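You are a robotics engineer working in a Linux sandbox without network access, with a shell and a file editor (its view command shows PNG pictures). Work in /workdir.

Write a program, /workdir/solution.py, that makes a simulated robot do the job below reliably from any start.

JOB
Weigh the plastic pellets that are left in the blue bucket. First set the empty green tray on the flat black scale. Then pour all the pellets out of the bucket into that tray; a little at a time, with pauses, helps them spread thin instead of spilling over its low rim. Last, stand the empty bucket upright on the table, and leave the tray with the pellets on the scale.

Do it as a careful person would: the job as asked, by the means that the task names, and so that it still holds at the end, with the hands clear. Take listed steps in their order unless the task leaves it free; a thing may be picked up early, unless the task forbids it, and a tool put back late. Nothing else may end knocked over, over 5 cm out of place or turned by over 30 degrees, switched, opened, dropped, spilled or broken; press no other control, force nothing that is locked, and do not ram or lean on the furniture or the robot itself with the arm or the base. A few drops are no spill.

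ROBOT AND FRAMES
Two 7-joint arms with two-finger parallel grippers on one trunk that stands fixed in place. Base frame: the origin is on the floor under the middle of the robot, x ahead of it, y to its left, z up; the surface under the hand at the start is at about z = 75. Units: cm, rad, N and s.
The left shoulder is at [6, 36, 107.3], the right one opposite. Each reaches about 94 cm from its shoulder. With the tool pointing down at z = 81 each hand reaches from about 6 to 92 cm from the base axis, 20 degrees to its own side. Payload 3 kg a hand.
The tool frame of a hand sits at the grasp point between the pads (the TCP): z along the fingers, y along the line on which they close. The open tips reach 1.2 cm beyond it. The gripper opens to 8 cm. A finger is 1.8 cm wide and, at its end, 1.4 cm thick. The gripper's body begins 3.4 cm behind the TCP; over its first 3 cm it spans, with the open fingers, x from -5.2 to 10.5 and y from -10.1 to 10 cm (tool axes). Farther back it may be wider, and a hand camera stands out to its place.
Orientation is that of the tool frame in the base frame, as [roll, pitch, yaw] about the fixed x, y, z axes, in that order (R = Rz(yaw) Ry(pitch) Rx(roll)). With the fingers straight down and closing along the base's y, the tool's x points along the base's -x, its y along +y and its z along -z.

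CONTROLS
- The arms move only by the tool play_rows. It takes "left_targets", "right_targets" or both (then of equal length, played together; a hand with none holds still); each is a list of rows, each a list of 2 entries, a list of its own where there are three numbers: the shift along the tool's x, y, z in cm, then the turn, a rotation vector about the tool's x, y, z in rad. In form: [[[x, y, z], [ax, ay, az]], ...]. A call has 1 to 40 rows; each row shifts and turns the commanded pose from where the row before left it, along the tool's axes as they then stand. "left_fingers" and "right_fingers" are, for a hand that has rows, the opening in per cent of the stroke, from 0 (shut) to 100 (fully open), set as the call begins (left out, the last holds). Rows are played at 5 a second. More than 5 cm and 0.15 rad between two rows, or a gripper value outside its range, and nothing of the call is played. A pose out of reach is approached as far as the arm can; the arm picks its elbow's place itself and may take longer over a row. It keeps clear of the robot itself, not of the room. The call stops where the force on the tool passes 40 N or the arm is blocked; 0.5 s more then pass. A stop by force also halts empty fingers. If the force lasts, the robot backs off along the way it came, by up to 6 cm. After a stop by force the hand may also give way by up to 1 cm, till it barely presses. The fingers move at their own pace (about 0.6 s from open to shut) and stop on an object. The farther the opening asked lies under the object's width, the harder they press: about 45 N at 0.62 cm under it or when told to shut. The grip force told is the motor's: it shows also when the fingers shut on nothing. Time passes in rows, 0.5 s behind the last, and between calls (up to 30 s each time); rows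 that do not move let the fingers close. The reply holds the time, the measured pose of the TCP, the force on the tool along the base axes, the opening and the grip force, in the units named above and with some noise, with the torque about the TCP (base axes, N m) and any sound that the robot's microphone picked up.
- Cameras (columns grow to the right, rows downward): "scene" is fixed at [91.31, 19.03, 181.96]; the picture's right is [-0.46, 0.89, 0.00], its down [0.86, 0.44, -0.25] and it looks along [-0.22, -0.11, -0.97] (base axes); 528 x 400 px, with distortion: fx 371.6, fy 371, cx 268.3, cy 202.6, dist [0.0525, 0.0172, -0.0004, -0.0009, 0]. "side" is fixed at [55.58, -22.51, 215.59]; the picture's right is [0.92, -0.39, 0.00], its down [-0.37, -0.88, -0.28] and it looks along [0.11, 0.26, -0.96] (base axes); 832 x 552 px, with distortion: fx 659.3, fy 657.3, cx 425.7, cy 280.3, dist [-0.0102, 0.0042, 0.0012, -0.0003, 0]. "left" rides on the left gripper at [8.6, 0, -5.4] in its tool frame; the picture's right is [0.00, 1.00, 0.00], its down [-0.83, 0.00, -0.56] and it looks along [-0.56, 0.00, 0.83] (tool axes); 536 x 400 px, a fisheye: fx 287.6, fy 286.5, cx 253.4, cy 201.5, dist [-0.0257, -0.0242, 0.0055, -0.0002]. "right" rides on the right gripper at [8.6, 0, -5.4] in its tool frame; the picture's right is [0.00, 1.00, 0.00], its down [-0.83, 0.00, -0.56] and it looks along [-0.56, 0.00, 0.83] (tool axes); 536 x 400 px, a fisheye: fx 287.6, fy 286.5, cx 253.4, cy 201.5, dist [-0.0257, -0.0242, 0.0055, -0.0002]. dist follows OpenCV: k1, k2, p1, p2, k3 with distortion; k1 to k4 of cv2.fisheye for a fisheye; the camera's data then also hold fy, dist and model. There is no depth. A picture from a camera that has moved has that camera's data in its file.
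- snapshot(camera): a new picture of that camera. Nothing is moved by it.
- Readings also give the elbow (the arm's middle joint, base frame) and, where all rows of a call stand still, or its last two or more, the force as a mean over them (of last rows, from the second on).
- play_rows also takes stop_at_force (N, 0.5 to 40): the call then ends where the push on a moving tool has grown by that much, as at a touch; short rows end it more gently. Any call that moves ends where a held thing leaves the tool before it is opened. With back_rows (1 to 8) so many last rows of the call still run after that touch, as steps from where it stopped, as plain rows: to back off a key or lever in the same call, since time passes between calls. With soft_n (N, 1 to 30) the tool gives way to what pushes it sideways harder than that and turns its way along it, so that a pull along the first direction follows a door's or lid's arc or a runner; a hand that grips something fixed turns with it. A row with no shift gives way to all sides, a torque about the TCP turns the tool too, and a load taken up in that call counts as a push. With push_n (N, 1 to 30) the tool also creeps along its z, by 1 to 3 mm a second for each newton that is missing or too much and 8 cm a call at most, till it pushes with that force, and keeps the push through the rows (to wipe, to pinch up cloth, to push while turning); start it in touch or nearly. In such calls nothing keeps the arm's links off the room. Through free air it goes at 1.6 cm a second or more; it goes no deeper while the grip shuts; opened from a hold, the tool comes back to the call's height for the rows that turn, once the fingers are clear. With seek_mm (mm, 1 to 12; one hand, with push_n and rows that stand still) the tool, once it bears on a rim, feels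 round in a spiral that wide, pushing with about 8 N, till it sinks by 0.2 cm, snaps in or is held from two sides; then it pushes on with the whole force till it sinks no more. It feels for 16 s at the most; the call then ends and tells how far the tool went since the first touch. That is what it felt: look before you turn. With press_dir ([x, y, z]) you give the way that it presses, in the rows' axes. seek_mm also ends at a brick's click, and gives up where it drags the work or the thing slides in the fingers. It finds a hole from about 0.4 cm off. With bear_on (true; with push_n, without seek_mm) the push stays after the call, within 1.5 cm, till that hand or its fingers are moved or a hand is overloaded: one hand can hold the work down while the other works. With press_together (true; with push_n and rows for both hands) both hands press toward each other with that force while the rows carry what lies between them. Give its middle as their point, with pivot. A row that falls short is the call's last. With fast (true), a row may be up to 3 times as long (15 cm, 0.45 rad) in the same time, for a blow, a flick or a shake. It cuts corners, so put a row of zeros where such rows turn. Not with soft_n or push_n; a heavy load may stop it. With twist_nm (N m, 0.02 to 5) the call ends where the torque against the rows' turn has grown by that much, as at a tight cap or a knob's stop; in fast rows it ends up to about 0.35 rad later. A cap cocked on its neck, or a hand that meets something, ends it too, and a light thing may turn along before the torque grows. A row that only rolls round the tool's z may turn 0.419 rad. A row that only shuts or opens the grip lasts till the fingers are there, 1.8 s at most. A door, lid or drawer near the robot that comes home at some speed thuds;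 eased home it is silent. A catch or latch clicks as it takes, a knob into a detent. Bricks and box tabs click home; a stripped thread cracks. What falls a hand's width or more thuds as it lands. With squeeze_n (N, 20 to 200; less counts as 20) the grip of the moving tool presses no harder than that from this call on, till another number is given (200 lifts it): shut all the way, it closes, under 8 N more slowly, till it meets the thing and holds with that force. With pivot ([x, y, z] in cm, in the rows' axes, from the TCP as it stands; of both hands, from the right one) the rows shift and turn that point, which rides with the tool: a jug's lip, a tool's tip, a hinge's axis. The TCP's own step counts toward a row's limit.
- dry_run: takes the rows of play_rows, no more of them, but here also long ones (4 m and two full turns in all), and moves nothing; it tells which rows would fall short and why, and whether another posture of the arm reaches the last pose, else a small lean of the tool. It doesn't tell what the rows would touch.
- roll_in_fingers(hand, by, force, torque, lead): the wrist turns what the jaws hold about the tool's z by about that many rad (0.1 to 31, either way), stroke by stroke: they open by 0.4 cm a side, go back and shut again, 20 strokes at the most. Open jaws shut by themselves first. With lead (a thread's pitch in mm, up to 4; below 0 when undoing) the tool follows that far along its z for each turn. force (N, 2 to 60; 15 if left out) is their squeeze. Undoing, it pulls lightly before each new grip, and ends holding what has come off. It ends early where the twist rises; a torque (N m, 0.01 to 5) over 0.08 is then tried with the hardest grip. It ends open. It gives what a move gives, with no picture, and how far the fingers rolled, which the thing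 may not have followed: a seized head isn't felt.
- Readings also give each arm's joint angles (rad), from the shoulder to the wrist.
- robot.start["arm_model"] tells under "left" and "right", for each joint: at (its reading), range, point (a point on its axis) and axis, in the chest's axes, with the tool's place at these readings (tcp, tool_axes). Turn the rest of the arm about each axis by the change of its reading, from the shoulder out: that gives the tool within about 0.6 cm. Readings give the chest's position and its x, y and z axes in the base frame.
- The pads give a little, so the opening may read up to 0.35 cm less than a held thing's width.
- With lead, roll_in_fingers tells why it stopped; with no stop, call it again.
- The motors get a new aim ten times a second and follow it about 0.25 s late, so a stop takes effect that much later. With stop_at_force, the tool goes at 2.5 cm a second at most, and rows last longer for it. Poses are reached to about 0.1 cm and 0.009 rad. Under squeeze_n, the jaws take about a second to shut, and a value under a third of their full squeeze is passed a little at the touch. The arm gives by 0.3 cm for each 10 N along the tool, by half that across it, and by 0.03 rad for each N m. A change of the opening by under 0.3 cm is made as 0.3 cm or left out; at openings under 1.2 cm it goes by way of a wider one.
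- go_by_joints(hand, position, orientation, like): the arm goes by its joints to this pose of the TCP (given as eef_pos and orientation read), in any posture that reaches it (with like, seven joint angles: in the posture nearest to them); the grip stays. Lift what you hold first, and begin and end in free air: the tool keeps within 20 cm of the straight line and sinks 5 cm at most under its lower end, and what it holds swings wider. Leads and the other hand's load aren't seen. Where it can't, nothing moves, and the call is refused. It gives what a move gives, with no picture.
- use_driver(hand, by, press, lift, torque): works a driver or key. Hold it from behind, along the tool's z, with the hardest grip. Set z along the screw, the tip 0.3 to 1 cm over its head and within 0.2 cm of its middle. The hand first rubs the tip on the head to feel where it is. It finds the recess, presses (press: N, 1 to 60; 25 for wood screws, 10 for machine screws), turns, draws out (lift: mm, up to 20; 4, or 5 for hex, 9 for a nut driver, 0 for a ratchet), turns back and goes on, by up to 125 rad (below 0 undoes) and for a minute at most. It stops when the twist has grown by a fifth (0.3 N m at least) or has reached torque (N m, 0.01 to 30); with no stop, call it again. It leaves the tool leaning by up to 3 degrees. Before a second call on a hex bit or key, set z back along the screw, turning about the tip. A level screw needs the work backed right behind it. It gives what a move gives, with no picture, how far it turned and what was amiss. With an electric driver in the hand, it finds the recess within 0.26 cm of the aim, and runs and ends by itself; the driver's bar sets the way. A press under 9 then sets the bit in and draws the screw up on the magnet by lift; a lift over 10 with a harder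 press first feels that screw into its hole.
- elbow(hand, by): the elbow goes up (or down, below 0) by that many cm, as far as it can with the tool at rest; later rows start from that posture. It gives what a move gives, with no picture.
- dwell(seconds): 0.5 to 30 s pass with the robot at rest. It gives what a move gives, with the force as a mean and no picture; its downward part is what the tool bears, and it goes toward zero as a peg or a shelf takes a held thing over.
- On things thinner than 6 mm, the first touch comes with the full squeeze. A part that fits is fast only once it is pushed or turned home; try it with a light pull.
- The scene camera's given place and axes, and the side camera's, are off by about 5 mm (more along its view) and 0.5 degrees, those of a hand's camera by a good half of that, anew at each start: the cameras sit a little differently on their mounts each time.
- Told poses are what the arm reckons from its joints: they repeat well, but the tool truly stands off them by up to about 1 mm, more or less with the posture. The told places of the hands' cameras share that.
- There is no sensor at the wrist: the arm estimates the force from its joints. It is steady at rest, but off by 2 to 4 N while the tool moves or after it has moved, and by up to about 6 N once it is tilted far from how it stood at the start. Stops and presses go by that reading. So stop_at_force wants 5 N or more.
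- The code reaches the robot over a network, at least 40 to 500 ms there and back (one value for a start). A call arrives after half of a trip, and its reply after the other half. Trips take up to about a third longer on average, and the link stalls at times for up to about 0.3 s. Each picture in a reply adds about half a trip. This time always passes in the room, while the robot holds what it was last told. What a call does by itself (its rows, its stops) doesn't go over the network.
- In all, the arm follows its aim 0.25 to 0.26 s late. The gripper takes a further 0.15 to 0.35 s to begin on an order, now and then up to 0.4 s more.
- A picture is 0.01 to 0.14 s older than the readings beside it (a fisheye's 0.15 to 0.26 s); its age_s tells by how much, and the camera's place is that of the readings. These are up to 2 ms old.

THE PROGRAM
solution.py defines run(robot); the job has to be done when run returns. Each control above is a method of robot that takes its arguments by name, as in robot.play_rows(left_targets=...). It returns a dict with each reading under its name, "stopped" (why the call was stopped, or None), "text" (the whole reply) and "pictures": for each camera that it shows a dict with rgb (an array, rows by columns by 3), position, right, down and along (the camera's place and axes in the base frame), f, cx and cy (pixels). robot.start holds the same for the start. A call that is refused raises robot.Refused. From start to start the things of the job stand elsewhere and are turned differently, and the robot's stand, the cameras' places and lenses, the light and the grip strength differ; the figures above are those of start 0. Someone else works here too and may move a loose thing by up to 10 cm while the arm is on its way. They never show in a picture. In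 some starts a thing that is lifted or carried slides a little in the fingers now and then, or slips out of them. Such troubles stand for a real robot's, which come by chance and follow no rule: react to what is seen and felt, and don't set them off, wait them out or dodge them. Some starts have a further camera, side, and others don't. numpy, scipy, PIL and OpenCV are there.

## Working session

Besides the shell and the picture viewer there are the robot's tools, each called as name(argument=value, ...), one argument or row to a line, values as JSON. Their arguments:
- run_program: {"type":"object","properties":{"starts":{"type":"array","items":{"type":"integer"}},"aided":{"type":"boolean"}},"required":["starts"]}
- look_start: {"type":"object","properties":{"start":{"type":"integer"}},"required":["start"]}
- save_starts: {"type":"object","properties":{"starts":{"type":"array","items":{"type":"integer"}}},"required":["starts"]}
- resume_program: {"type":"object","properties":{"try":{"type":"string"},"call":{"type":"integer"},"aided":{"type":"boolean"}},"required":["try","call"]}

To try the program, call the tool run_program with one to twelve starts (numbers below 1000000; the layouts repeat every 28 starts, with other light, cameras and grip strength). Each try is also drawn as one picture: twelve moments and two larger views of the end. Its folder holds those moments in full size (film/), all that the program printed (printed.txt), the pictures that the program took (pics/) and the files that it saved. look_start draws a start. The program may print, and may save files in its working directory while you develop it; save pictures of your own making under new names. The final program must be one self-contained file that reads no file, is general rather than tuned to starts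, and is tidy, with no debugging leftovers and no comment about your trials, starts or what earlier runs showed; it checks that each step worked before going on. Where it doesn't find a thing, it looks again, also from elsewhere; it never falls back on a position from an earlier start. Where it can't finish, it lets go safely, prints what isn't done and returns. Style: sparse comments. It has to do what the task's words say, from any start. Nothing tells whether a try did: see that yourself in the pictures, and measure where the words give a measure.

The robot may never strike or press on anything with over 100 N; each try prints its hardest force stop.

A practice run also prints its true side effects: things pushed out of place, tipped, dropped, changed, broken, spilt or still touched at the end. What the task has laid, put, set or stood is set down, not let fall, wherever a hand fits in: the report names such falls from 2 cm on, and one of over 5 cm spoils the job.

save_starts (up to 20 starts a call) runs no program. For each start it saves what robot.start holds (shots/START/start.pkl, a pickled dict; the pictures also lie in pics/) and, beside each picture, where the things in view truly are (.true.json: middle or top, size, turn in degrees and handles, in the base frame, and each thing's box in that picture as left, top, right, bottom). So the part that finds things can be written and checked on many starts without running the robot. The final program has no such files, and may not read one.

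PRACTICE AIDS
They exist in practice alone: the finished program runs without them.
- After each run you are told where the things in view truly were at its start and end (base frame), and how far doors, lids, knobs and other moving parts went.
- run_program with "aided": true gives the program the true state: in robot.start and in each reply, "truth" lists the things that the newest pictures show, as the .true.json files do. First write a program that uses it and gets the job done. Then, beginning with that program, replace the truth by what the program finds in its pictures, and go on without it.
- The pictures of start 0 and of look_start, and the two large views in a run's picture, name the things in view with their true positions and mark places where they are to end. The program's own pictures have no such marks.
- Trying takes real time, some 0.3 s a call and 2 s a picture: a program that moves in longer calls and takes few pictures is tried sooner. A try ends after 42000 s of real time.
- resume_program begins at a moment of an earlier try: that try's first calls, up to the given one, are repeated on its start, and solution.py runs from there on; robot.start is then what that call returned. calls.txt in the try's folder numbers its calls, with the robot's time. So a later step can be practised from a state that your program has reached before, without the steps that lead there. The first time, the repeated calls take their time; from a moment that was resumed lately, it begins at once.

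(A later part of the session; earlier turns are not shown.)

```bash
cd /workdir && cat src/e_job.py
```

```text
# ---------------------------------------------------------------- plans

TRAY_ON_SCALE = shift(-1.8, 0, SCALE_HEIGHT)  # leaves the display and the tare button free
TRAY_TOP = TABLE + SCALE_HEIGHT + TRAY_HEIGHT
WALL_LEAN = turn(x=7 * DEG) @ DOWN
BAIL_GRIP = shift(0, -14.05, BAIL_HEIGHT) @ WALL_LEAN  # pinches the bail to the wall, so that it can't swing
LIP = np.array([0, 14.3, BUCKET_HEIGHT])
LEVEL_TILT, FLOW_TILTS, LAST_TILT = 86 * DEG, np.arange(100, 118.1, 1.5) * DEG, 137 * DEG
CAMERA = shift(8.7, 0, -5.4) @ turn(y=-0.596) @ turn(z=np.pi / 2)


def plan_tray(rig, tray, scale, bucket):
    """The way to a wall of the tray, the grip on it, and where the tray is to stand."""
    here = rig.aim["right"]
    for offsets, leans, quarters in (((0,), (0,), (0, 2)), ((0, -2.5, 2.5), (0, -8, 11, 20), range(4))):
        plans, paths, costs = [], [], []
        for wall, offset, flip, lean in itertools.product(range(4), offsets, (0, 1), leans):
            grip = (turn(z=wall * np.pi / 2) @ shift(offset, -(6.85, 8.8)[wall % 2], 2.2 + 0.03 * abs(lean))
                    @ turn(z=flip * np.pi) @ DOWN @ turn(y=lean * DEG))
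            over = shift(z=9) @ tray @ grip
            ways = [swing(here, over, long_way) for long_way in (False, True)]
            for quarter in quarters:
                goal = scale @ TRAY_ON_SCALE @ turn(z=quarter * np.pi / 2)
                rest = [tray @ grip, *swing(tray @ grip, goal @ grip, count=8), shift(z=9) @ goal @ grip]
                for long_way, way in enumerate(ways):
                    plans.append((way, grip, goal))
                    paths.append(way + rest)
                    costs.append(0.02 * (apart(here, over)[1] + apart(tray, goal)[1] + wall % 2 + long_way)
                                 + 0.004 * abs(offset) + 0.002 * abs(lean) + 0.15 * (quarter % 2))
        margin = rig.rate("right", paths, bucket)[0]
        best = np.argmax(np.minimum(margin, 0.45) - costs - (margin < 0))
        if margin[best] > 0.3:
            break
    if margin[best] < -0.04:
        raise Trouble("the tray can't be brought onto the scale")
    return plans[best]


def pouring_pose(tray, yaw, tilt, gap=1.5):
    """The bucket tilted with its lip over the tray, short of the middle by what the pellets fly."""
    ahead = np.interp(tilt / DEG, [86, 100, 120, 135], [3, -4, -4, -1.5])
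    return shift(*tray[:2, 3], TRAY_TOP + gap) @ turn(z=yaw) @ shift(y=ahead) @ turn(x=-tilt) @ shift(*-LIP)


def carrying_poses(stand, tray, yaw, pull):
    """The bucket's way from its stand to lying level over the tray, bent toward the robot by pull."""
    end = pouring_pose(tray, yaw, LEVEL_TILT)
    poses = []
    for share in np.linspace(0, 1, 13):
        lip = (1 - share) * apply(stand, LIP) + share * apply(end, LIP) + pull * np.sin(np.pi * share) * np.array([-0.9, 0.4, 0])
        pose = shift(*lip) @ turn(z=yaw_of(stand) * (1 - share) + yaw * share) @ turn(x=-LEVEL_TILT * share) @ shift(*-LIP)
        poses.append(shift(z=TRAY_TOP + 2.5 + 1.5 * share - apply(pose, BUCKET.corners)[:, 2].min()) @ pose)
    return poses


def stands_near(bucket, scale):
    """Places for the bucket: where it is, and farther onto the table where the scale leaves room."""
    x, y = bucket[:2, 3]
    places = [(x, y)] + [(x + step, y + side) for step in (4, 9, 14) for side in (0, 5 * np.sign(35 - y)) if x + step < 66]
    return [shift(*place, TABLE) for i, place in enumerate(places)
            if i == 0 or scale_gap(scale, [*place, TABLE]) > FOOT_RADIUS + 6]


def plan_pour(rig, bucket, tray, scale):
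    """The way to the bail, the bucket's stand, the heading and bend of the pour, and the room it takes."""
    here, over = rig.aim["left"], bucket @ BAIL_GRIP @ shift(z=-9.5)
    ways = [swing(here, over, long_way) for long_way in (False, True)]
    plans, paths, buckets, costs = [], [], [], []
    for stand, yaw, pull in itertools.product(stands_near(bucket, scale), np.arange(-22.5, 61, 7.5) * DEG, (0, 8, 16)):
        poses = [bucket, *swing(bucket, shift(z=2) @ stand), *carrying_poses(stand, tray, yaw, pull)]
        poses += [pouring_pose(tray, yaw, tilt) for tilt in (*FLOW_TILTS[::4], 128 * DEG, LAST_TILT)]
        sags = [6 * DEG * np.clip(np.arccos(np.clip(pose[2, 2], -1, 1)) / LAST_TILT, 0, 1) ** 2 for pose in poses]
        held = [pose @ BAIL_GRIP @ turn(x=sag) for pose, sag in zip(poses, sags)]
        for way, long_way in itertools.product(ways, (False, True)[:1 + (abs(yaw_of(bucket)) > 2)]):
            first = swing(bucket, shift(z=2) @ stand, long_way)
            plans.append((way, stand, long_way, yaw, pull))
            paths.append(way + held[:1] + [pose @ BAIL_GRIP for pose in first] + held[11:])
            buckets.append([bucket] * 11 + first + poses[11:])
            costs.append(0.01 * apart(bucket, stand)[0] + 0.003 * pull + 0.1 * abs(yaw))
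    margin, centres, radii = rig.rate("left", paths, buckets, Arm.LINKS)
    late = rig.arms["left"].follow(rig.joints("left"), paths)[0][:, 21:]
    late = rig.arms["left"].slack(late.reshape(-1, 7)).reshape(len(paths), -1).min(1)
    best = np.argmax(np.minimum(margin, 0.25) + np.minimum(late, 0.6) - costs - 9 * (margin < 0.03))
    if margin[best] < 0.03:
        return None
    return plans[best], (np.array(buckets[best]), centres[best], radii)


def plan_turn(rig, bucket, scale):
    """The way to some place on the rim, the grip there, and a stand from which the bail is in reach."""
    here = rig.aim["left"]
    grips = [BAIL_GRIP] + [turn(z=angle * DEG) @ shift(0, -13, BAIL_HEIGHT) @ WALL_LEAN for angle in (120, 150, 210, 240)]
    plans, paths, buckets, costs = [], [], [], []
    for (rank, grip), flip, long_way in itertools.product(enumerate(grips), (0, 1), (False, True)):
        grip = grip @ turn(z=flip * np.pi)
        way = swing(here, bucket @ grip @ shift(z=-9.5), long_way)
        for stand, share in itertools.product(stands_near(bucket, scale), (0, 0.3, 0.6)):
            stand = stand @ turn(z=share * yaw_of(bucket))
            poses = [bucket, *swing(bucket, stand)]
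            plans.append((way, grip, stand))
            paths.append(way + [pose @ grip for pose in poses] + [stand @ grip @ shift(z=-9.5)])
            buckets.append([bucket] * 10 + poses + [stand])
            costs.append(0.1 * (rank > 0) + 0.1 * abs(yaw_of(stand)) + 0.004 * abs(stand[0, 3] - 58))
    margin = rig.rate("left", paths, buckets, Arm.LINKS)[0]
    best = np.argmax(np.minimum(margin, 0.3) - costs - (margin < 0))
    if margin[best] < 0 or near(bucket, plans[best][2], 3, 0.3):
        raise Trouble("the bucket can't be brought over the tray")
    return plans[best]


def watching_poses(tray, yaw, room):
    """Poses from which the right hand sees the pour from the side, clear of the room that it takes."""
    buckets, centres, radii = room
    body = np.array([(0, 0, -2), (0, 7, -6), (0, -7, -6), (7, 0, -6), (0, 0, -14), (0, 0, -24), (9, 0, -21)])
    target = pouring_pose(tray, yaw, FLOW_TILTS[0]) @ [0, 0, 20, 1]
    rated = []
    for distance, side, z in itertools.product((42, 48, 36), (0, 15, 30, 45, 60), (97, 91)):
        camera = (shift(*target[:2], z) @ turn(z=yaw + side * DEG) @ shift(x=-distance)
                  @ turn(y=np.pi / 2 + (z - 94) / distance) @ turn(z=np.pi / 2))
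        pose = camera @ inv(CAMERA)
        points = apply(pose, body)
        gap = min(bucket_gap(buckets, points, 6).min(), (norm(centres[..., None, :] - points, axis=-1) - radii[:, None]).min() - 9)
        if gap > 3 and points[:, 0].min() > 12:
            rated.append((abs(distance - 42) + 0.2 * side + (97 - z) / 3 - 2 * min(gap, 7), pose))
    poses = [pose for _, pose in sorted(rated, key=lambda item: item[0])[:8]]
    return poses + [shift(30, -45, 102) @ turn(z=0.8) @ DOWN @ turn(y=-0.7)]


# ---------------------------------------------------------------- the job

class Job:
    def __init__(self, robot):
        self.rig = Rig(robot)
        self.poses = {}
        self.poured = False
        self.undone = ["tray on the scale", "all pellets in the tray", "bucket upright on the table"]

    def update(self, shape, views, need=0.5):
        """Follows a thing from where it was, or else finds it anew; tells whether it was seen."""
        found = [locate(shape, views, self.poses[shape], any_yaw=False)] if shape in self.poses else []
        if not found or found[0][1] < need or not near(found[0][0], self.poses[shape], 2.5, 0.2):
            guess = search(shape, views)
            if guess is not None:
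                found.append(locate(shape, views, guess))
        pose, seen = max(found, key=lambda item: item[1], default=(None, 0))
        if seen < need:
            return False
        if shape is SCALE and not (SCALE in self.poses and near(pose, self.poses[SCALE], 2.5, 0.2)):
            pose = display_ahead(pose, views)
        if shape is TRAY:
            z = TABLE + SCALE_HEIGHT * (scale_gap(self.poses[SCALE], pose[:3, 3]) == 0)
            if abs(z - pose[2, 3]) > 0.1:
                pose = locate(TRAY, views, at_height(pose, z), any_yaw=False)[0]
        self.poses[shape] = pose
        return True

    def survey(self):
        """Finds all three things, moving the hands to other viewpoints where one is hidden."""
        rig, missing = self.rig, [SCALE, TRAY, BUCKET]
        for x, y in ((None, None), (45, 42), (62, 18), (40, 18), (66, 40)):
            if x:
                for hand, side in (("left", 1), ("right", -1)):
                    rig.travel(hand, [shift(x, side * y, 120) @ DOWN], fingers=100)
            views = rig.look("left", "right", *rig.fixed)
            while missing and self.update(missing[0], views, 0.35 if missing[0] in self.poses else 0.5):
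                missing.pop(0)
            if not missing:
                return
        raise Trouble(f"the {missing[0].name} was not found")

    def view_from_above(self, shape):
        x, y = self.poses[shape][:2, 3]
        if shape is BUCKET:
            hand = "left"
            places = [(12, 0, 127.5, 0), (12, 0, 124, 0.1), (18, 0, 123, 0.25), (24, 0, 122, 0.35)]
        else:
            hand, side = "right", np.interp(y, [-25, 0], [0, 6])
            places = [(12, side, 104, 0), (12, side + 6, 106, 0), (20, side, 104, 0.2), (26, side + 6, 104, 0.35)]
        goals = [shift(x - back, y - side, z) @ DOWN @ turn(y=-lean) @ shift(*-CAMERA[:3, 3]) for back, side, z, lean in places]
        if not any(near(self.rig.aim[hand], goal, 2.5, 0.05) for goal in goals):
            self.rig.travel(hand, goals, self.poses[BUCKET], fingers=100)
        return self.rig.look(hand)

    def inspect(self, shape):
        """Measures a thing with the camera of the hand that is to take it."""
        for _ in range(3):
            before, views = self.poses[shape], self.view_from_above(shape)
            if not self.update(shape, views):
                self.survey()
            elif near(before, self.poses[shape], 4, np.inf):
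                if shape is BUCKET:
                    self.poses[shape] = locate(shape, views, self.poses[shape])[0]
                return self.poses[shape]
        raise Trouble(f"the {shape.name} could not be measured")

    def take(self, hand, shape, way, grip, opening):
        """Grips a thing by its wall, after a last look from just over it."""
        rig, planned = self.rig, self.poses[shape]
        if not rig.move(hand, way, fingers=opening):
            raise Trouble(f"the hand did not get to the {shape.name}")
        view, = rig.look(hand)
        borders = borders_of(shape, planned, [view])
        pose, _, met = fit(shape, planned, borders, (1, 1, 0, 0, 0, 0.02 if shape is BUCKET else 0.1))
        if coverage(shape, pose, borders, met) < 0.3 or not near(pose, planned, 1.5, 0.15):
            raise Trouble(f"the {shape.name} is no longer where it was")
        on_bail = near(grip, BAIL_GRIP, 0.1, np.inf)
        if on_bail and not bail_in_place(pose, view):
            raise Trouble("the bail does not lie opposite the spout")
        self.poses[shape] = pose
        back = inv(planned @ grip) @ way[-1]
        if not rig.move(hand, [between(pose @ grip @ back, pose @ grip, 0.3), pose @ grip], step=1, stop_at_force=7):
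            raise Trouble(f"the fingers met something at the {shape.name}")
        low, high = (2.3, 3.2) if on_bail else (0.08, 1.6)
        if not low < rig.fingers(hand, 0) < high:
            raise Trouble(f"the fingers did not get the {shape.name}'s wall")

    def carry(self, hand, shape, poses, grip, **options):
        if not self.rig.move(hand, [pose @ grip for pose in poses], **options) or self.rig.width(hand) < 0.08:
            raise Trouble(f"the {shape.name} slipped or met something on its way")

    def grip_on(self, hand, shape, grip, cameras):
        """How the held thing sits in the fingers now."""
        rig = self.rig
        views = rig.look(*cameras)
        pose = rig.pose(hand) @ inv(grip)
        borders = borders_of(shape, pose, views)
        pose, _, met = fit(shape, pose, borders, (0.5, 0.15, 0.3, 0.08, 0.05, 0.03), grip[:3, 3], (10, 3, 1.2))
        if coverage(shape, pose, borders, met) < 0.3:
            raise Trouble(f"the {shape.name} is not seen in the hand")
        return inv(pose) @ rig.pose(hand)

    def set_down(self, hand, goal, grip, opening):
        rig = self.rig
        rig.move(hand, [shift(z=-0.25) @ goal @ grip], step=0.3, spin=0.02, stop_at_force=8)
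        rig.fingers(hand, opening)
        rig.move(hand, [shift(z=9.5) @ rig.aim[hand]], step=2.5)

    def tray_in_place(self):
        tray = inv(self.poses[SCALE] @ TRAY_ON_SCALE) @ self.poses[TRAY]
        return norm(tray[:3, 3]) < 1.6 and abs(wrap(4 * yaw_of(tray))) < 4 * 10 * DEG

    def place_tray(self):
        rig = self.rig
        x, y = self.poses[BUCKET][:2, 3]
        rig.travel("left", [shift(min(x, self.poses[SCALE][0, 3], 70) - 4, y - 7, 121) @ DOWN], self.poses[BUCKET], fingers=100)
        tray = self.inspect(TRAY)
        self.update(SCALE, rig.look("left", "right"))
        scale = self.poses[SCALE]
        way, grip, goal = plan_tray(rig, tray, scale, self.poses[BUCKET])
        self.take("right", TRAY, way, grip, 50)
        tray, z = self.poses[TRAY], goal[2, 3] + 1.5
        try:
            self.carry("right", TRAY, [at_height(tray, z)], grip, step=1.2)
            for _ in range(3):
                grip = self.grip_on("right", TRAY, grip, ("right", "left", "scene"))
                tray = rig.pose("right") @ inv(grip)
                self.update(SCALE, rig.look("left", "scene"), 0.4)
                if not near(self.poses[SCALE], scale, 1.2, 0.08):
                    goal, scale = self.poses[SCALE] @ inv(scale) @ goal, self.poses[SCALE]
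                if near(tray, at_height(goal, z), 0.5, 0.05):
                    break
                self.carry("right", TRAY, swing(at_height(tray, z), at_height(goal, z)), grip, step=2.5, spin=0.1)
        finally:
            self.poses[SCALE] = scale
            tray = rig.pose("right") @ inv(grip)
            z = TABLE + SCALE_HEIGHT * (scale_gap(scale, apply(tray, TRAY.corners)).min() == 0)
            self.poses[TRAY] = shift(*tray[:2, 3], z) @ turn(z=yaw_of(tray))
            if rig.width("right") > 0.08:
                self.set_down("right", self.poses[TRAY], grip, 30)
        self.check_tray()

    def check_tray(self):
        self.inspect(TRAY)
        self.update(SCALE, self.rig.look("right", "left", "scene"), 0.35)
        if not self.tray_in_place():
            raise Trouble("the tray does not stand well on the scale")

    def turn_bucket(self):
        way, grip, stand = plan_turn(self.rig, self.poses[BUCKET], self.poses[SCALE])
        self.take("left", BUCKET, way, grip, 100)
        lifted = shift(z=2) @ self.poses[BUCKET]
        try:
            self.carry("left", BUCKET, [lifted], grip, step=0.7)
            self.carry("left", BUCKET, swing(lifted, shift(z=2) @ stand), grip, step=1.5, spin=0.08)
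        finally:
            self.stand_bucket(grip)

    def stand_bucket(self, grip):
        """Stands the held bucket where it hangs and lets it go."""
        pose = self.rig.pose("left") @ inv(grip)
        self.poses[BUCKET] = shift(*pose[:2, 3], TABLE) @ turn(z=yaw_of(pose))
        if self.rig.width("left") > 0.08:
            self.set_down("left", self.poses[BUCKET], grip, 90)

    def pour(self):
        rig = self.rig
        for _ in range(3):
            bucket = self.inspect(BUCKET)
            plan = plan_pour(rig, bucket, self.poses[TRAY], self.poses[SCALE])
            if plan:
                break
            rig.travel("right", [shift(48, -25, 105) @ DOWN], bucket)
            self.turn_bucket()
        else:
            raise Trouble("the bail is out of reach")
        (way, stand, long_way, yaw, pull), room = plan
        tray, grip = self.poses[TRAY], BAIL_GRIP
        rig.travel("right", watching_poses(tray, yaw, room), bucket, fingers=100)
        self.take("left", BUCKET, way, grip, 100)
        lifted = shift(z=2) @ self.poses[BUCKET]
        over = carrying_poses(stand, tray, yaw, pull)
        way_back = []
        try:
            self.carry("left", BUCKET, [lifted], grip, step=0.7)
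            self.carry("left", BUCKET, swing(lifted, shift(z=2) @ stand, long_way), grip, step=1.5, spin=0.08)
            grip = self.grip_on("left", BUCKET, grip, ("right", *rig.fixed))
            self.watch_tray(tray)
            way_back = over[::-1]
            self.carry("left", BUCKET, over[:1], grip, step=1.5)
            self.carry("left", BUCKET, over, grip, step=1.8, spin=0.05)
            for tilt, gap in ((94 * DEG, 3), (FLOW_TILTS[0], 1.5)):
                grip = self.grip_on("left", BUCKET, grip, ("right", "scene"))
                self.watch_tray(tray)
                self.carry("left", BUCKET, [pouring_pose(tray, yaw, tilt, gap)], grip, step=0.8, spin=0.02)
            for i, tilt in enumerate(FLOW_TILTS[1:]):
                if i % 2 == 0:
                    grip = self.grip_on("left", BUCKET, grip, ("right", "scene"))
                self.carry("left", BUCKET, [pouring_pose(tray, yaw, tilt)], grip, step=0.4, spin=0.008)
                rig.wait(0.7)
            for tilt in (127 * DEG, LAST_TILT):
                grip = self.grip_on("left", BUCKET, grip, ("right", "scene"))
                self.carry("left", BUCKET, [pouring_pose(tray, yaw, tilt, 2)], grip, step=1, spin=0.025)
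            self.shake(pouring_pose(tray, yaw, LAST_TILT, 2), yaw, grip)
            self.poured = True
        finally:
            if way_back and rig.width("left") > 0.08:
                tilt = np.arccos(np.clip((rig.pose("left") @ inv(grip))[2, 2], -1, 1))
                poses = [pouring_pose(tray, yaw, less, 3) for less in np.arange(tilt - 5 * DEG, LEVEL_TILT, -8 * DEG)]
                poses += [pose for pose in way_back if pose[2, 2] >= np.cos(tilt) - 1e-6]
                rig.move("left", [pose @ grip for pose in poses], step=2.2, spin=0.07)
                grip = self.grip_on("left", BUCKET, grip, ("right", *rig.fixed))
                rig.move("left", [over[0] @ grip, shift(z=2) @ stand @ grip], step=1.5, spin=0.05)
            self.stand_bucket(grip)

    def watch_tray(self, tray):
        seen = self.update(TRAY, self.rig.look("right", "scene"), 0.4)
        if seen and not near(self.poses[TRAY], tray, 2, np.inf):
            raise Trouble("the tray has moved")
        self.poses[TRAY] = tray

    def shake(self, pose, yaw, grip):
        """Shakes the last pellets off the ledge inside the rim."""
        for reach in (1.1, 1.6):
            strokes = [shift(*apply(turn(z=yaw), [0, reach * side, 0])) @ pose @ grip for side in (1, -1) * 4 + (0, 0)]
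            if not self.rig.play("left", strokes):
                raise Trouble("the bucket met something over the tray")

    def let_go(self):
        """Opens both hands and lifts them clear."""
        rig = self.rig
        for hand, opening, clear in (("right", 50, TRAY_TOP + 8), ("left", 100, TABLE + BUCKET_HEIGHT + 7)):
            if rig.width(hand) < 3.5:
                rig.fingers(hand, opening)
            if rig.aim[hand][2, 3] < clear - 1:
                rig.move(hand, [at_height(rig.aim[hand], clear)], step=2)

    def attempt(self):
        self.survey()
        if scale_gap(self.poses[SCALE], self.poses[TRAY][:3, 3]) == 0:
            try:
                self.check_tray()
            except Trouble:
                self.place_tray()
        else:
            self.place_tray()
        self.undone = ["all pellets in the tray", "bucket upright on the table"]
        for _ in range(3):
            if self.poured and not pellets_in_bucket(self.inspect(BUCKET), *self.rig.look("left")):
                break
            self.pour()
        self.inspect(BUCKET)
        self.undone = ["all pellets in the tray"] * bool(pellets_in_bucket(self.poses[BUCKET], *self.rig.look("left")))
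        self.check_tray()
        if pellets_in_tray(self.poses[TRAY], self.rig.look("right")) < 0.05:
            self.undone = ["all pellets in the tray"]


def run(robot):
    job = Job(robot)
    for _ in range(8):
        try:
            job.attempt()
            break
        except (Trouble, robot.Refused) as trouble:
            print("Starting over:", trouble)
            job.let_go()
    print("Not done: " + "; ".join(job.undone) if job.undone else "Done.")
```

```bash
cd /workdir && cat dev/wrap.py dev/p1.py dev/common.py dev/cam.py dev/draw.py mont.py crop.py
```

```text
# ---- development wrapper
import time as _time
_run = run
_T = {}
_NAMES = {"tray": ("finished parts tray", 0, 2.0), "scale": ("pellet scale", -90, 0.9), "bucket": ("bucket", 0, 13.22)}


class _Proxy:
    def __init__(self, robot):
        self._r, self.start, self.Refused, self.n, self.t = robot, robot.start, robot.Refused, 0, 0
        self._note(robot.start)

    def _note(self, rep):
        for t in rep.get("truth") or []:
            _T[t["name"]] = t

    def __getattr__(self, name):
        def call(**kw):
            rep = getattr(self._r, name)(**kw)
            self.n += 1
            self.t = rep.get("time", self.t)
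            self._note(rep)
            with open("log.txt", "a") as f:
                h = "left" if "left_targets" in kw else "right" if "right_targets" in kw else None
                print(self.n, name, {k: (len(v) if k.endswith("targets") else v) for k, v in kw.items()}, self.t,
                      *([rep[h + k] for k in ("_eef_pos", "_wrist_force", "_torque", "_gripper_width", "_grip_force", "_joint angles")] if h else []), file=f)
            if name not in ("snapshot", "dry_run"):
                for l in rep["text"].split("\n"):
                    if not l.startswith(("time", "left_", "right_", "chest", "left joints allow", "right joints allow")):
                        print(f"  !![{self.n}] {l[:170]}")
            return rep
        return call


def _cmp(shape, pose):
    name, dy, h = _NAMES[shape.name]
    c = apply(pose, [0, 0, h])
    s = f"{shape.name} {np.round(c, 1)} yaw {yaw_of(pose) / DEG:.0f} tilt {np.arccos(np.clip(pose[2, 2], -1, 1)) / DEG:.1f}"
    if name in _T:
        t = _T[name]
        k = 2 if shape is TRAY else 1
        s += f" ERR {np.round(c - t['centre'], 1)} {wrap(k * (yaw_of(pose) - (t['yaw'] + dy) * DEG)) / k / DEG:.0f} tilt {t['tilt']}"
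    return s


def run(robot):
    P = _Proxy(robot)
    G = globals()

    def hook(owner, name, show):
        old = owner[name] if isinstance(owner, dict) else getattr(owner, name)

        def new(*a, **k):
            t0 = _time.process_time()
            r = old(*a, **k)
            dt = _time.process_time() - t0
            s = show(r, *a, **k)
            if s:
                print(f"[{P.n} {P.t:.0f}s] {name}: {s}" + (f" cpu {dt:.0f}" if dt > 2.5 else ""))
            return r
        owner.__setitem__(name, new) if isinstance(owner, dict) else setattr(owner, name, new)

    cov = [0]
    hook(G, "coverage", lambda r, *a: cov.__setitem__(0, round(r, 2)))
    hook(Job, "update", lambda r, j, sh, *a, **k: (_cmp(sh, j.poses[sh]) if r else sh.name + " unseen") + f" cov {cov[0]}")
    hook(Job, "take", lambda r, j, hand, sh, *a: _cmp(sh, j.poses[sh]) + f" cov {cov[0]} w {j.rig.width(hand)} g {j.rig.reading[hand + '_grip_force']}")
    hook(Job, "grip_on", lambda r, j, hand, sh, g, *a: _cmp(sh, j.rig.pose(hand) @ inv(r)) + f" cov {cov[0]} w {j.rig.width(hand)} grip {np.round(r[:3, 3], 1)} {np.round(rotvec(BAIL_GRIP if sh is BUCKET else g, r) / DEG, 1)}")
    hook(G, "plan_tray", lambda r, *a: f"{np.round(r[1][:3, 3], 1)} {np.round(r[1][:3, 0], 2)} goal yaw {yaw_of(r[2]) / DEG:.0f}")
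    hook(G, "plan_pour", lambda r, *a: str(r and (np.round(r[0][1][:2, 3], 1), r[0][2], round(r[0][3] / DEG), r[0][4])))
    hook(G, "plan_turn", lambda r, *a: f"{np.round(r[1][:3, 3], 1)} to {np.round(r[2][:2, 3], 1)} {yaw_of(r[2]) / DEG:.0f}")
    hook(G, "pellets_in_bucket", lambda r, *a: str(r))
    hook(G, "pellets_in_tray", lambda r, *a: f"{r:.2f}")
    _run(P)
import sys,time; sys.path.insert(0,'dev'); sys.path.insert(0,'.')
from common import *
from sol import *
np.set_printoptions(precision=1,suppress=True,linewidth=200)
class Fake:
    class Refused(Exception): pass
    def __init__(s,d):
        s.start=d; s.r=dict(d); s.arms={h:Arm(d,h) for h in('left','right')}
    def play_rows(s,**k):
        h='left' if 'left_targets' in k else 'right'; q=np.array([s.r[h+'_joint angles']])
        T=shift(*s.r[h+'_eef_pos']); T[:3,:3]=Rotation.from_euler('xyz',s.r[h+'_orientation']).as_matrix()
        assert len(k[h+'_targets'])<=40
        for d,w in k[h+'_targets']:
            assert norm(d)<5 and norm(w)<0.15,(d,w)
            T=T@shift(*d)@turn(*w); q,_=s.arms[h].solve(q,T[None])
        R,p,_=s.arms[h].forward(q); s.r=dict(s.r); s.r[h+'_joint angles']=q[0]; s.r[h+'_eef_pos']=p[0,7]; s.r[h+'_orientation']=Rotation.from_matrix(R[0]).as_euler('xyz'); return s.r
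    def go_by_joints(s,**k): raise Trouble('joints')
def test(s,jit=None):
    d,T=start(s); tray,scale,B=truth(T,globals()); t0=time.time()
    if jit: tray,scale,B=jit(tray,scale,B)
    j=Job(Fake(d)); rig=j.rig; rig.look=lambda *a:None; j.poses={TRAY:tray,SCALE:scale,BUCKET:B}; o=[s,scale[:2,3],B[:2,3],round(yaw_of(B)/DEG)]
    try:
        j.view_from_above(BUCKET); j.view_from_above(TRAY)
        way,grip,goal=plan_tray(rig,tray,scale,B); o+=['|',grip[:3,3],round(np.arccos(-grip[2,2])/DEG),round(yaw_of(goal)/DEG)]
        assert rig.move('right',way+[tray@grip]+[p@grip for p in swing(tray,goal)]+[shift(z=9.5)@goal@grip]),'tray'
        j.poses[TRAY]=goal; j.view_from_above(TRAY)
        for _ in range(3):
            plan=plan_pour(rig,B,goal,scale)
            if plan: break
            way,g,st=plan_turn(rig,B,scale); o+=['TURN',g[:3,3],st[:2,3],round(yaw_of(st)/DEG)]
            assert rig.move('left',way+[p@g for p in [B]+swing(B,st)]+[shift(z=9.5)@st@g]),'turn'; B=j.poses[BUCKET]=st; j.view_from_above(BUCKET)
        (way,stand,lw,yaw,pull),room=plan; o+=['|',stand[:2,3]-B[:2,3],round(yaw/DEG),pull]
        W=watching_poses(goal,yaw,room); rig.travel('right',W,B); o+=['watch',len(W),rig.aim['right'][:3,3]]
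        j.view_from_above(TRAY)
    except (Trouble,AssertionError,TypeError) as e: o+=['FAIL',repr(e)]
    print(*o,round(time.time()-t0),flush=True)
if __name__=='__main__':
    for s in range(int(sys.argv[1]),28,2): test(s)
import json,pickle,glob,numpy as np
def start(s):
    d=pickle.load(open(f'/workdir/shots/{s}/start.pkl','rb')); T={}
    for f in glob.glob(f'/workdir/shots/{s}/pics/*.true.json'):
        for t in json.load(open(f))['things']: T[t['name']]=t
    return d,T
def truth(T,g):
    shift,turn=g['shift'],g['turn']
    f=lambda n,dy=0: shift(*T[n]['centre'][:2],T[n]['foot_top_z'][0])@turn(z=np.radians(T[n]['yaw']+dy))
    return f('finished parts tray'),f('pellet scale',-90),f('bucket')
import json,cv2,numpy as np
def load(f):
    d=json.load(open(f.replace('.png','.json'))); d['rgb']=cv2.imread(f)[:,:,::-1].copy(); return d
def project(pic,P):
    P=np.asarray(P,float); q=(P-np.array(pic['position']))@np.array([pic['right'],pic['down'],pic['along']]).T
    k=list(pic.get('dist',[]))+[0]*5
    if pic.get('model')=='fisheye':
        r=np.hypot(q[...,0],q[...,1])+1e-9; t=np.arctan2(r,q[...,2]); t2=t*t
        s=t*(1+t2*(k[0]+t2*(k[1]+t2*(k[2]+t2*k[3]))))/r; x=q[...,0]*s; y=q[...,1]*s
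    else:
        a=q[...,0]/q[...,2]; b=q[...,1]/q[...,2]; r2=a*a+b*b; s=1+r2*(k[0]+r2*(k[1]+r2*k[4]))
        x=a*s+2*k[2]*a*b+k[3]*(r2+2*a*a); y=b*s+k[2]*(r2+2*b*b)+2*k[3]*a*b
    return np.stack([pic['f']*x+pic['cx'],pic.get('fy',pic['f'])*y+pic['cy']],-1)
def ortho(pic,c,z,half,res):
    g=np.arange(-half,half,res); X,Y=np.meshgrid(c[0]+g,c[1]-g)
    uv=project(pic,np.stack([X,Y,np.full_like(X,z)],-1)).astype(np.float32)
    return cv2.remap(pic['rgb'],uv[...,0],uv[...,1],cv2.INTER_CUBIC)
import cv2,numpy as np
def draw(view,items,k=2,g=None):
    im=cv2.resize(np.clip(view.rgb,0,255).astype(np.uint8)[:,:,::-1],None,fx=k,fy=k,interpolation=cv2.INTER_CUBIC)
    im=(255*(im/255.)**0.75).astype(np.uint8)
    h,w=im.shape[:2]; uv=(np.mgrid[:h,:w][::-1].reshape(2,-1).T+0.5)/k-0.5
    rays=view.rays(uv)
    for sh,P in items:
        m=(np.concatenate([sh.outside(P,view.eye,r) for r in np.array_split(rays,20)])<0).reshape(h,w).astype(np.uint8)
        cv2.drawContours(im,cv2.findContours(m,cv2.RETR_LIST,cv2.CHAIN_APPROX_NONE)[0],-1,(0,255,255),1)
        if g:
            for v,r in g['borders_of'](sh,P,[view]):
                for p in view.pixels(view.eye+r)[0]: cv2.circle(im,tuple(int(round(x)) for x in (p+0.5)*k-0.5),1,(0,0,255),-1)
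    return im
import sys,cv2,numpy as np
def mont(files,out,cols=4,w=500,labels=None):
    ims=[]
    for i,f in enumerate(files):
        im=cv2.imread(f) if isinstance(f,str) else f
        h=int(w*0.76)
        s=min(w/im.shape[1],h/im.shape[0])
        im=cv2.resize(im,None,fx=s,fy=s,interpolation=cv2.INTER_AREA if s<1 else cv2.INTER_CUBIC)
        c=np.zeros((h,w,3),np.uint8); c[:im.shape[0],:im.shape[1]]=im[:h,:w]
        cv2.putText(c,labels[i] if labels else (f[-30:] if isinstance(f,str) else str(i)),(3,14),0,0.45,(0,255,255),1)
        ims.append(c)
    while len(ims)%cols: ims.append(np.zeros_like(ims[0]))
    cv2.imwrite(out,np.vstack([np.hstack(ims[i:i+cols]) for i in range(0,len(ims),cols)]))
if __name__=='__main__':
    mont(sys.argv[4:],sys.argv[1],int(sys.argv[2]),int(sys.argv[3]))
import sys,glob,cv2,numpy as np
sys.path.insert(0,'dev')
from cam import *
from mont import mont
# crop.py cam n x y z half [cols]
R=sorted(glob.glob('runs/*'))[-1]
fs=sorted(glob.glob(f'{R}/pics/*_{sys.argv[1]}.png'))[-int(sys.argv[2]):]
P=[float(a) for a in sys.argv[3:6]]; h=int(sys.argv[6]); cols=int(sys.argv[7]) if len(sys.argv)>7 else 4
o=[]
for f in fs:
    p=load(f); u,v=project(p,P)
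    im=cv2.getRectSubPix(p['rgb'][:,:,::-1].copy(),(2*h,int(1.5*h)),(float(u),float(v)))
    o.append((255*(im[::-1,::-1]/255.)**0.75).astype(np.uint8))
mont(o,'v/a.png',cols,min(480,1800//cols),[f[-14:] for f in fs])
```

run_program(
  starts=[0],
  aided=true,
)

```text
start 0: the program ran to its end; ended at 175 s after 126 calls; force stops 0; side effects: none; picture: runs/009_start0/film.png
truly, at the start (base frame, cm): finished parts tray middle [73.0, -23.0, 77.0], turned 0.0 degrees; pellet scale middle [73.1, 9.5, 75.9], turned 91.0 degrees; bucket middle [75.0, 35.0, 88.2], turned 0.0 degrees; aisle row first table top top [144.0, 7.0, 75.0], turned 0.0 degrees; bucket handle middle [75.0, 21.7, 98.8], turned to 93.0 degrees (shut 93.0, open -93.0); pellet scale tare button middle [81.6, 15.1, 76.9], slid to -0.0 (shut 0.0, open 0.2)
truly, at the end (base frame, cm): finished parts tray middle [71.7, 10.4, 78.8], turned 0.0 degrees; pellet scale middle [73.1, 9.5, 75.9], turned 91.0 degrees; bucket middle [75.0, 35.2, 88.2], turned -2.0 degrees; aisle row first table top top [144.0, 7.0, 75.0], turned 0.0 degrees; bucket handle middle [74.6, 21.9, 98.8], turned to 93.0 degrees (shut 93.0, open -93.0); pellet scale tare button middle [81.6, 15.1, 76.9], slid to -0.0 (shut 0.0, open 0.2)
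truly, parts that move: bucket handle turns from 93 (shut) to -93 (open) degrees: 93 at the start, 91.9 to 93 on the way, 93 at the end; pellet scale tare button slides from 0 (shut) to 2 (open) mm: -0 at the start, -0 to -0 on the way, -0 at the end
.   0.4  0.1] 1 tilt 3 cov 0.83 w 2.76 grip [  0.6 -13.9  23.9] [-0.8  2.   1. ]
[46 60s] update: tray [71.5 10.5 78.8] yaw 0 tilt 0.0 ERR [-0.2  0.1  0. ] 0 tilt 0 cov 1.0
[51 72s] grip_on: bucket [73.1 -0.2 98.8] yaw -2 tilt 85.1 ERR [ 1.2 -0.2  0.4] 0 tilt 84 cov 0.83 w 2.72 grip [ -0.3 -13.9  23.6] [ 0.1  1.2 -1.8]
[51 72s] update: tray [71.5 10.5 78.8] yaw 1 tilt 0.0 ERR [-0.2  0.1  0. ] 1 tilt 0 cov 1.0
[55 77s] grip_on: bucket [71.7 -2.2 99. ] yaw -0 tilt 94.9 ERR [1.  0.3 0.5] 1 tilt 93 cov 0.67 w 2.72 grip [ -0.3 -13.9  22.9] [-1.   0.9 -1.3]
[55 77s] update: tray [71.5 10.4 78.8] yaw 1 tilt 0.0 ERR [-0.2  0.   0. ] 1 tilt 0 cov 0.88
[59 80s] grip_on: bucket [71.6 -3.9 98.2] yaw -0 tilt 97.9 ERR [0.8 0.4 0.2] 1 tilt 97 cov 0.88 w 2.72 grip [ -0.2 -13.8  23.3] [ 1.   0.5 -0.9]
[66 90s] grip_on: bucket [71.6 -3.2 98.6] yaw -1 tilt 100.0 ERR [ 0.5  0.3 -0.1] -1 tilt 101 cov 0.92 w 2.76 grip [ -0.2 -13.8  23.8] [ 3.7 -0.3 -0.1]
[73 99s] grip_on: bucket [71.7 -2.5 99.7] yaw -0 tilt 106.1 ERR [ 0.4  0.2 -0. ] -0 tilt 108 cov 0.75 w 2.74 grip [ -0.2 -13.7  24. ] [ 3.5 -0.6  0.1]
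[80 107s] grip_on: bucket [71.8 -1.4 99.9] yaw -0 tilt 109.0 ERR [0.3 0.1 0. ] -1 tilt 110 cov 0.75 w 2.76 grip [ -0.2 -13.8  24. ] [ 3.1 -0.7  0.3]
[87 115s] grip_on: bucket [ 71.8  -0.4 100.2] yaw -0 tilt 111.3 ERR [ 0.2  0.1 -0. ] -1 tilt 112 cov 0.75 w 2.76 grip [ -0.1 -13.9  24. ] [ 3.2 -0.7  0.4]
[94 124s] grip_on: bucket [ 71.8   0.5 100.5] yaw -0 tilt 114.1 ERR [ 0.2  0.  -0. ] -1 tilt 115 cov 0.83 w 2.76 grip [ -0.1 -13.9  24. ] [ 3.6 -1.   0.2]
[101 132s] grip_on: bucket [ 71.8   1.3 100.9] yaw -0 tilt 117.8 ERR [ 0.1 -0.  -0.1] -1 tilt 119 cov 0.96 w 2.76 grip [ -0.2 -13.9  24.1] [ 3.6 -0.9  0.4]
[105 136s] grip_on: bucket [ 71.8   5.6 101.8] yaw -1 tilt 126.4 ERR [ 0.2  0.  -0. ] -2 tilt 127 cov 1.0 w 2.76 grip [ -0.2 -13.9  24. ] [ 3.8 -1.2  0.6]
[113 155s] grip_on: bucket [74.5 33.8 95.2] yaw 1 tilt 6.0 ERR [-0.1 -0.2 -0.4] 2 tilt 6 cov 0.79 w 2.76 grip [  0.1 -13.9  23.9] [-2.  -0.1  1.3]
[121 169s] update: bucket [74.7 35.2 88.2] yaw -0 tilt 0.0 ERR [-0.3  0.   0. ] 2 tilt 0 cov 1.0
[121 169s] pellets_in_bucket: 0
[121 169s] update: bucket [74.7 35.2 88.2] yaw -0 tilt 0.0 ERR [-0.3  0.   0. ] 2 tilt 0 cov 1.0
[121 169s] pellets_in_bucket: 0
[124 174s] update: tray [71.9 10.3 78.8] yaw 0 tilt 0.0 ERR [ 0.2 -0.1  0. ] 0 tilt 0 cov 1.0
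[126 174s] update: scale [73.4  9.6 75.9] yaw 1 tilt 0.0 ERR [0.3 0.1 0. ] -0 tilt 0 cov 0.58
[126 174s] pellets_in_tray: 0.61
Done.
```

View /workdir/runs/009_start0/film.png

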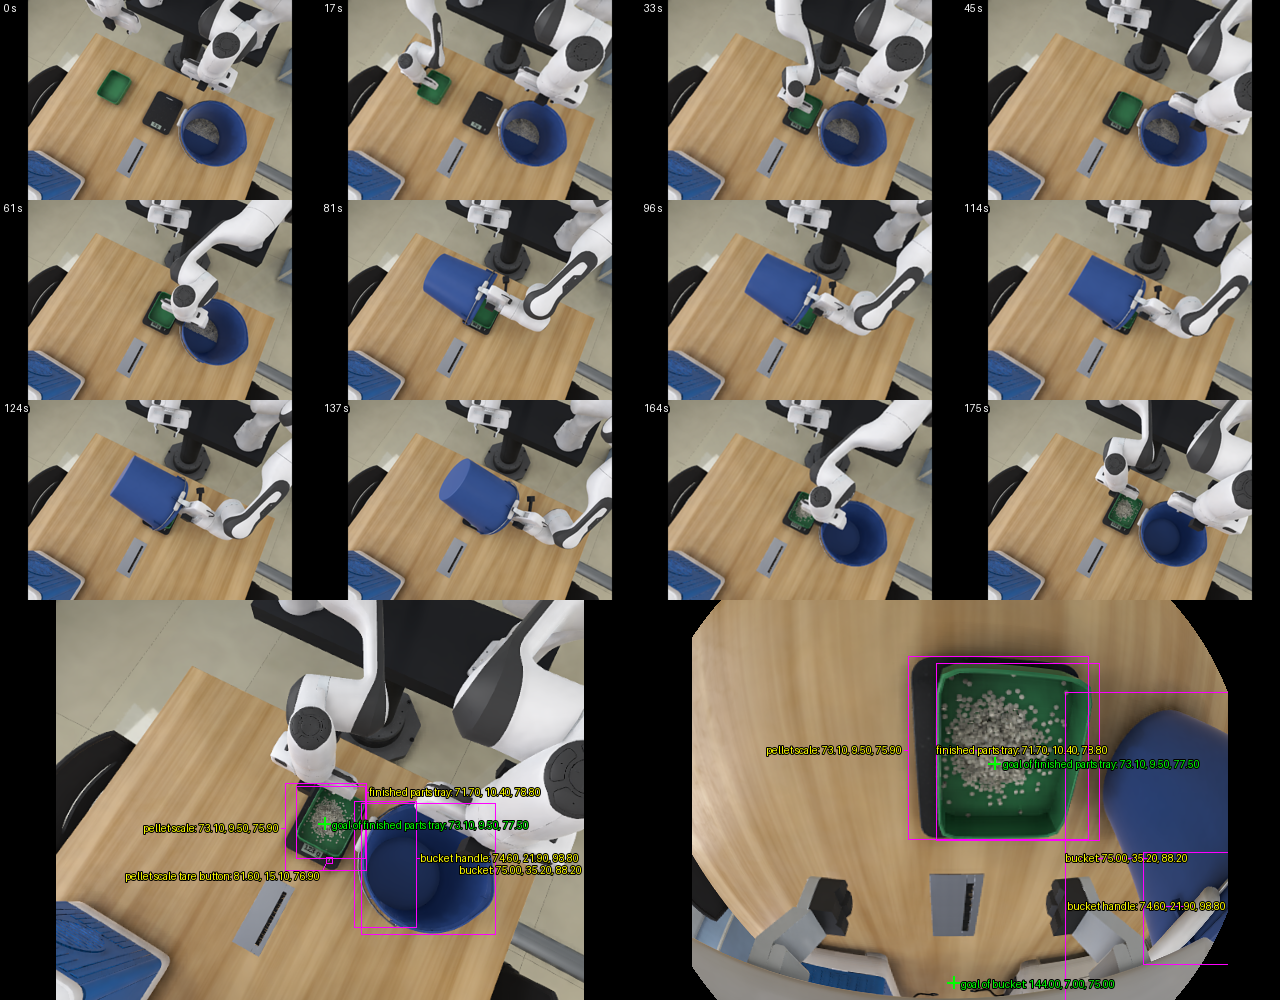

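```bash
cd /workdir && head -30 runs/009_start0/printed.txt; ls runs/009_start0 runs/009_start0/pics | grep -v json | tr '\n' ' '
```

```text
[0 0s] update: scale [73.2  9.8 75.9] yaw 1 tilt 0.0 ERR [0.1 0.3 0. ] 0 tilt 0 cov 1.0
[0 0s] update: tray [ 72.8 -22.9  77. ] yaw -0 tilt 0.0 ERR [-0.2  0.1  0. ] -0 tilt 0 cov 1.0
[0 0s] update: bucket [74.8 35.2 88.2] yaw 0 tilt 0.0 ERR [-0.2  0.2  0. ] 0 tilt 0 cov 1.0
[4 7s] update: tray [ 73.3 -22.9  77. ] yaw -0 tilt 0.0 ERR [0.3 0.1 0. ] -0 tilt 0 cov 1.0
[5 7s] update: scale [73.2 10.2 75.9] yaw 1 tilt 0.0 ERR [0.1 0.7 0. ] -0 tilt 0 cov 0.92
[5 7s] plan_tray: [ 0.  -6.8  2.2] [-1.  0. -0.] goal yaw 1
[11 18s] take: tray [ 73.3 -23.2  77. ] yaw -0 tilt 0.0 ERR [ 0.3 -0.1  0. ] -0 tilt 0 cov 0.96 w 0.3 g 44.9
[16 21s] grip_on: tray [ 72.6 -23.1  79.9] yaw 1 tilt 2.4 ERR [-0.4  0.  -0.4] 1 tilt 0 cov 0.88 w 0.3 grip [ 0.5 -6.9  2.9] [ 2.4 -0.6  0.6]
[16 21s] update: scale [72.6  9.2 75.9] yaw 1 tilt 0.0 ERR [-0.5 -0.3  0. ] -0 tilt 0 cov 1.0
[21 27s] grip_on: tray [71.4 10.2 80.6] yaw 0 tilt 2.4 ERR [-0.3  0.  -0.2] 0 tilt 2 cov 0.79 w 0.3 grip [ 0.6 -6.9  2.7] [ 0.5 -2.1 -0.6]
[21 27s] update: scale unseen cov 0.25
[28 38s] update: tray [71.9 10.3 78.8] yaw -0 tilt 0.0 ERR [ 0.2 -0.1  0. ] -0 tilt 0 cov 1.0
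[30 38s] update: scale [72.6  9.9 75.9] yaw 0 tilt 0.0 ERR [-0.5  0.4  0. ] -1 tilt 0 cov 0.38
[33 41s] update: bucket [74.7 35.1 88.2] yaw 1 tilt 0.0 ERR [-0.3  0.1  0. ] 1 tilt 0 cov 1.0
[33 41s] plan_pour: (array([74.7, 35.1]), False, 0, 0)
[40 56s] take: bucket [74.9 35.  88.2] yaw 2 tilt 0.0 ERR [-0.1 -0.   0. ] 2 tilt 0 cov 0.58 w 2.76 g 44.5
[46 60s] grip_on: bucket [74.4 34.8 89.7] yaw 1 tilt 2.3 ERR [-0.   0.4  0.1] 1 tilt 3 cov 0.83 w 2.76 grip [  0.6 -13.9  23.9] [-0.8  2.   1. ]
[46 60s] update: tray [71.5 10.5 78.8] yaw 0 tilt 0.0 ERR [-0.2  0.1  0. ] 0 tilt 0 cov 1.0
[51 72s] grip_on: bucket [73.1 -0.2 98.8] yaw -2 tilt 85.1 ERR [ 1.2 -0.2  0.4] 0 tilt 84 cov 0.83 w 2.72 grip [ -0.3 -13.9  23.6] [ 0.1  1.2 -1.8]
[51 72s] update: tray [71.5 10.5 78.8] yaw 1 tilt 0.0 ERR [-0.2  0.1  0. ] 1 tilt 0 cov 1.0
[55 77s] grip_on: bucket [71.7 -2.2 99. ] yaw -0 tilt 94.9 ERR [1.  0.3 0.5] 1 tilt 93 cov 0.67 w 2.72 grip [ -0.3 -13.9  22.9] [-1.   0.9 -1.3]
[55 77s] update: tray [71.5 10.4 78.8] yaw 1 tilt 0.0 ERR [-0.2  0.   0. ] 1 tilt 0 cov 0.88
[59 80s] grip_on: bucket [71.6 -3.9 98.2] yaw -0 tilt 97.9 ERR [0.8 0.4 0.2] 1 tilt 97 cov 0.88 w 2.72 grip [ -0.2 -13.8  23.3] [ 1.   0.5 -0.9]
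[66 90s] grip_on: bucket [71.6 -3.2 98.6] yaw -1 tilt 100.0 ERR [ 0.5  0.3 -0.1] -1 tilt 101 cov 0.92 w 2.76 grip [ -0.2 -13.8  23.8] [ 3.7 -0.3 -0.1]
[73 99s] grip_on: bucket [71.7 -2.5 99.7] yaw -0 tilt 106.1 ERR [ 0.4  0.2 -0. ] -0 tilt 108 cov 0.75 w 2.74 grip [ -0.2 -13.7  24. ] [ 3.5 -0.6  0.1]
[80 107s] grip_on: bucket [71.8 -1.4 99.9] yaw -0 tilt 109.0 ERR [0.3 0.1 0. ] -1 tilt 110 cov 0.75 w 2.76 grip [ -0.2 -13.8  24. ] [ 3.1 -0.7  0.3]
[87 115s] grip_on: bucket [ 71.8  -0.4 100.2] yaw -0 tilt 111.3 ERR [ 0.2  0.1 -0. ] -1 tilt 112 cov 0.75 w 2.76 grip [ -0.1 -13.9  24. ] [ 3.2 -0.7  0.4]
[94 124s] grip_on: bucket [ 71.8   0.5 100.5] yaw -0 tilt 114.1 ERR [ 0.2  0.  -0. ] -1 tilt 115 cov 0.83 w 2.76 grip [ -0.1 -13.9  24. ] [ 3.6 -1.   0.2]
[101 132s] grip_on: bucket [ 71.8   1.3 100.9] yaw -0 tilt 117.8 ERR [ 0.1 -0.  -0.1] -1 tilt 119 cov 0.96 w 2.76 grip [ -0.2 -13.9  24.1] [ 3.6 -0.9  0.4]
[105 136s] grip_on: bucket [ 71.8   5.6 101.8] yaw -1 tilt 126.4 ERR [ 0.2  0.  -0. ] -2 tilt 127 cov 1.0 w 2.76 grip [ -0.2 -13.9  24. ] [ 3.8 -1.2  0.6]
runs/009_start0: calls.txt film film.png log.txt pics printed.txt solution.py  runs/009_start0/pics: 000_left.png 000_right.png 000_scene.png 000_side.png 005_right.png 006_left.png 009_right.png 017_right.png 018_left.png 019_scene.png 023_right.png 024_left.png 025_scene.png 033_right.png 035_left.png 036_scene.png 039_left.png 044_left.png 053_right.png 054_scene.png 055_side.png 060_right.png 061_scene.png 064_right.png 065_scene.png 068_right.png 069_scene.png 076_right.png 077_scene.png 084_right.png 085_scene.png 092_right.png 093_scene.png 100_right.png 101_scene.png 108_right.png 109_scene.png 116_right.png 117_scene.png 120_right.png 121_scene.png 129_right.png 130_scene.png 131_side.png 140_left.png 144_right.png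 145_left.png 146_scene.png 
```

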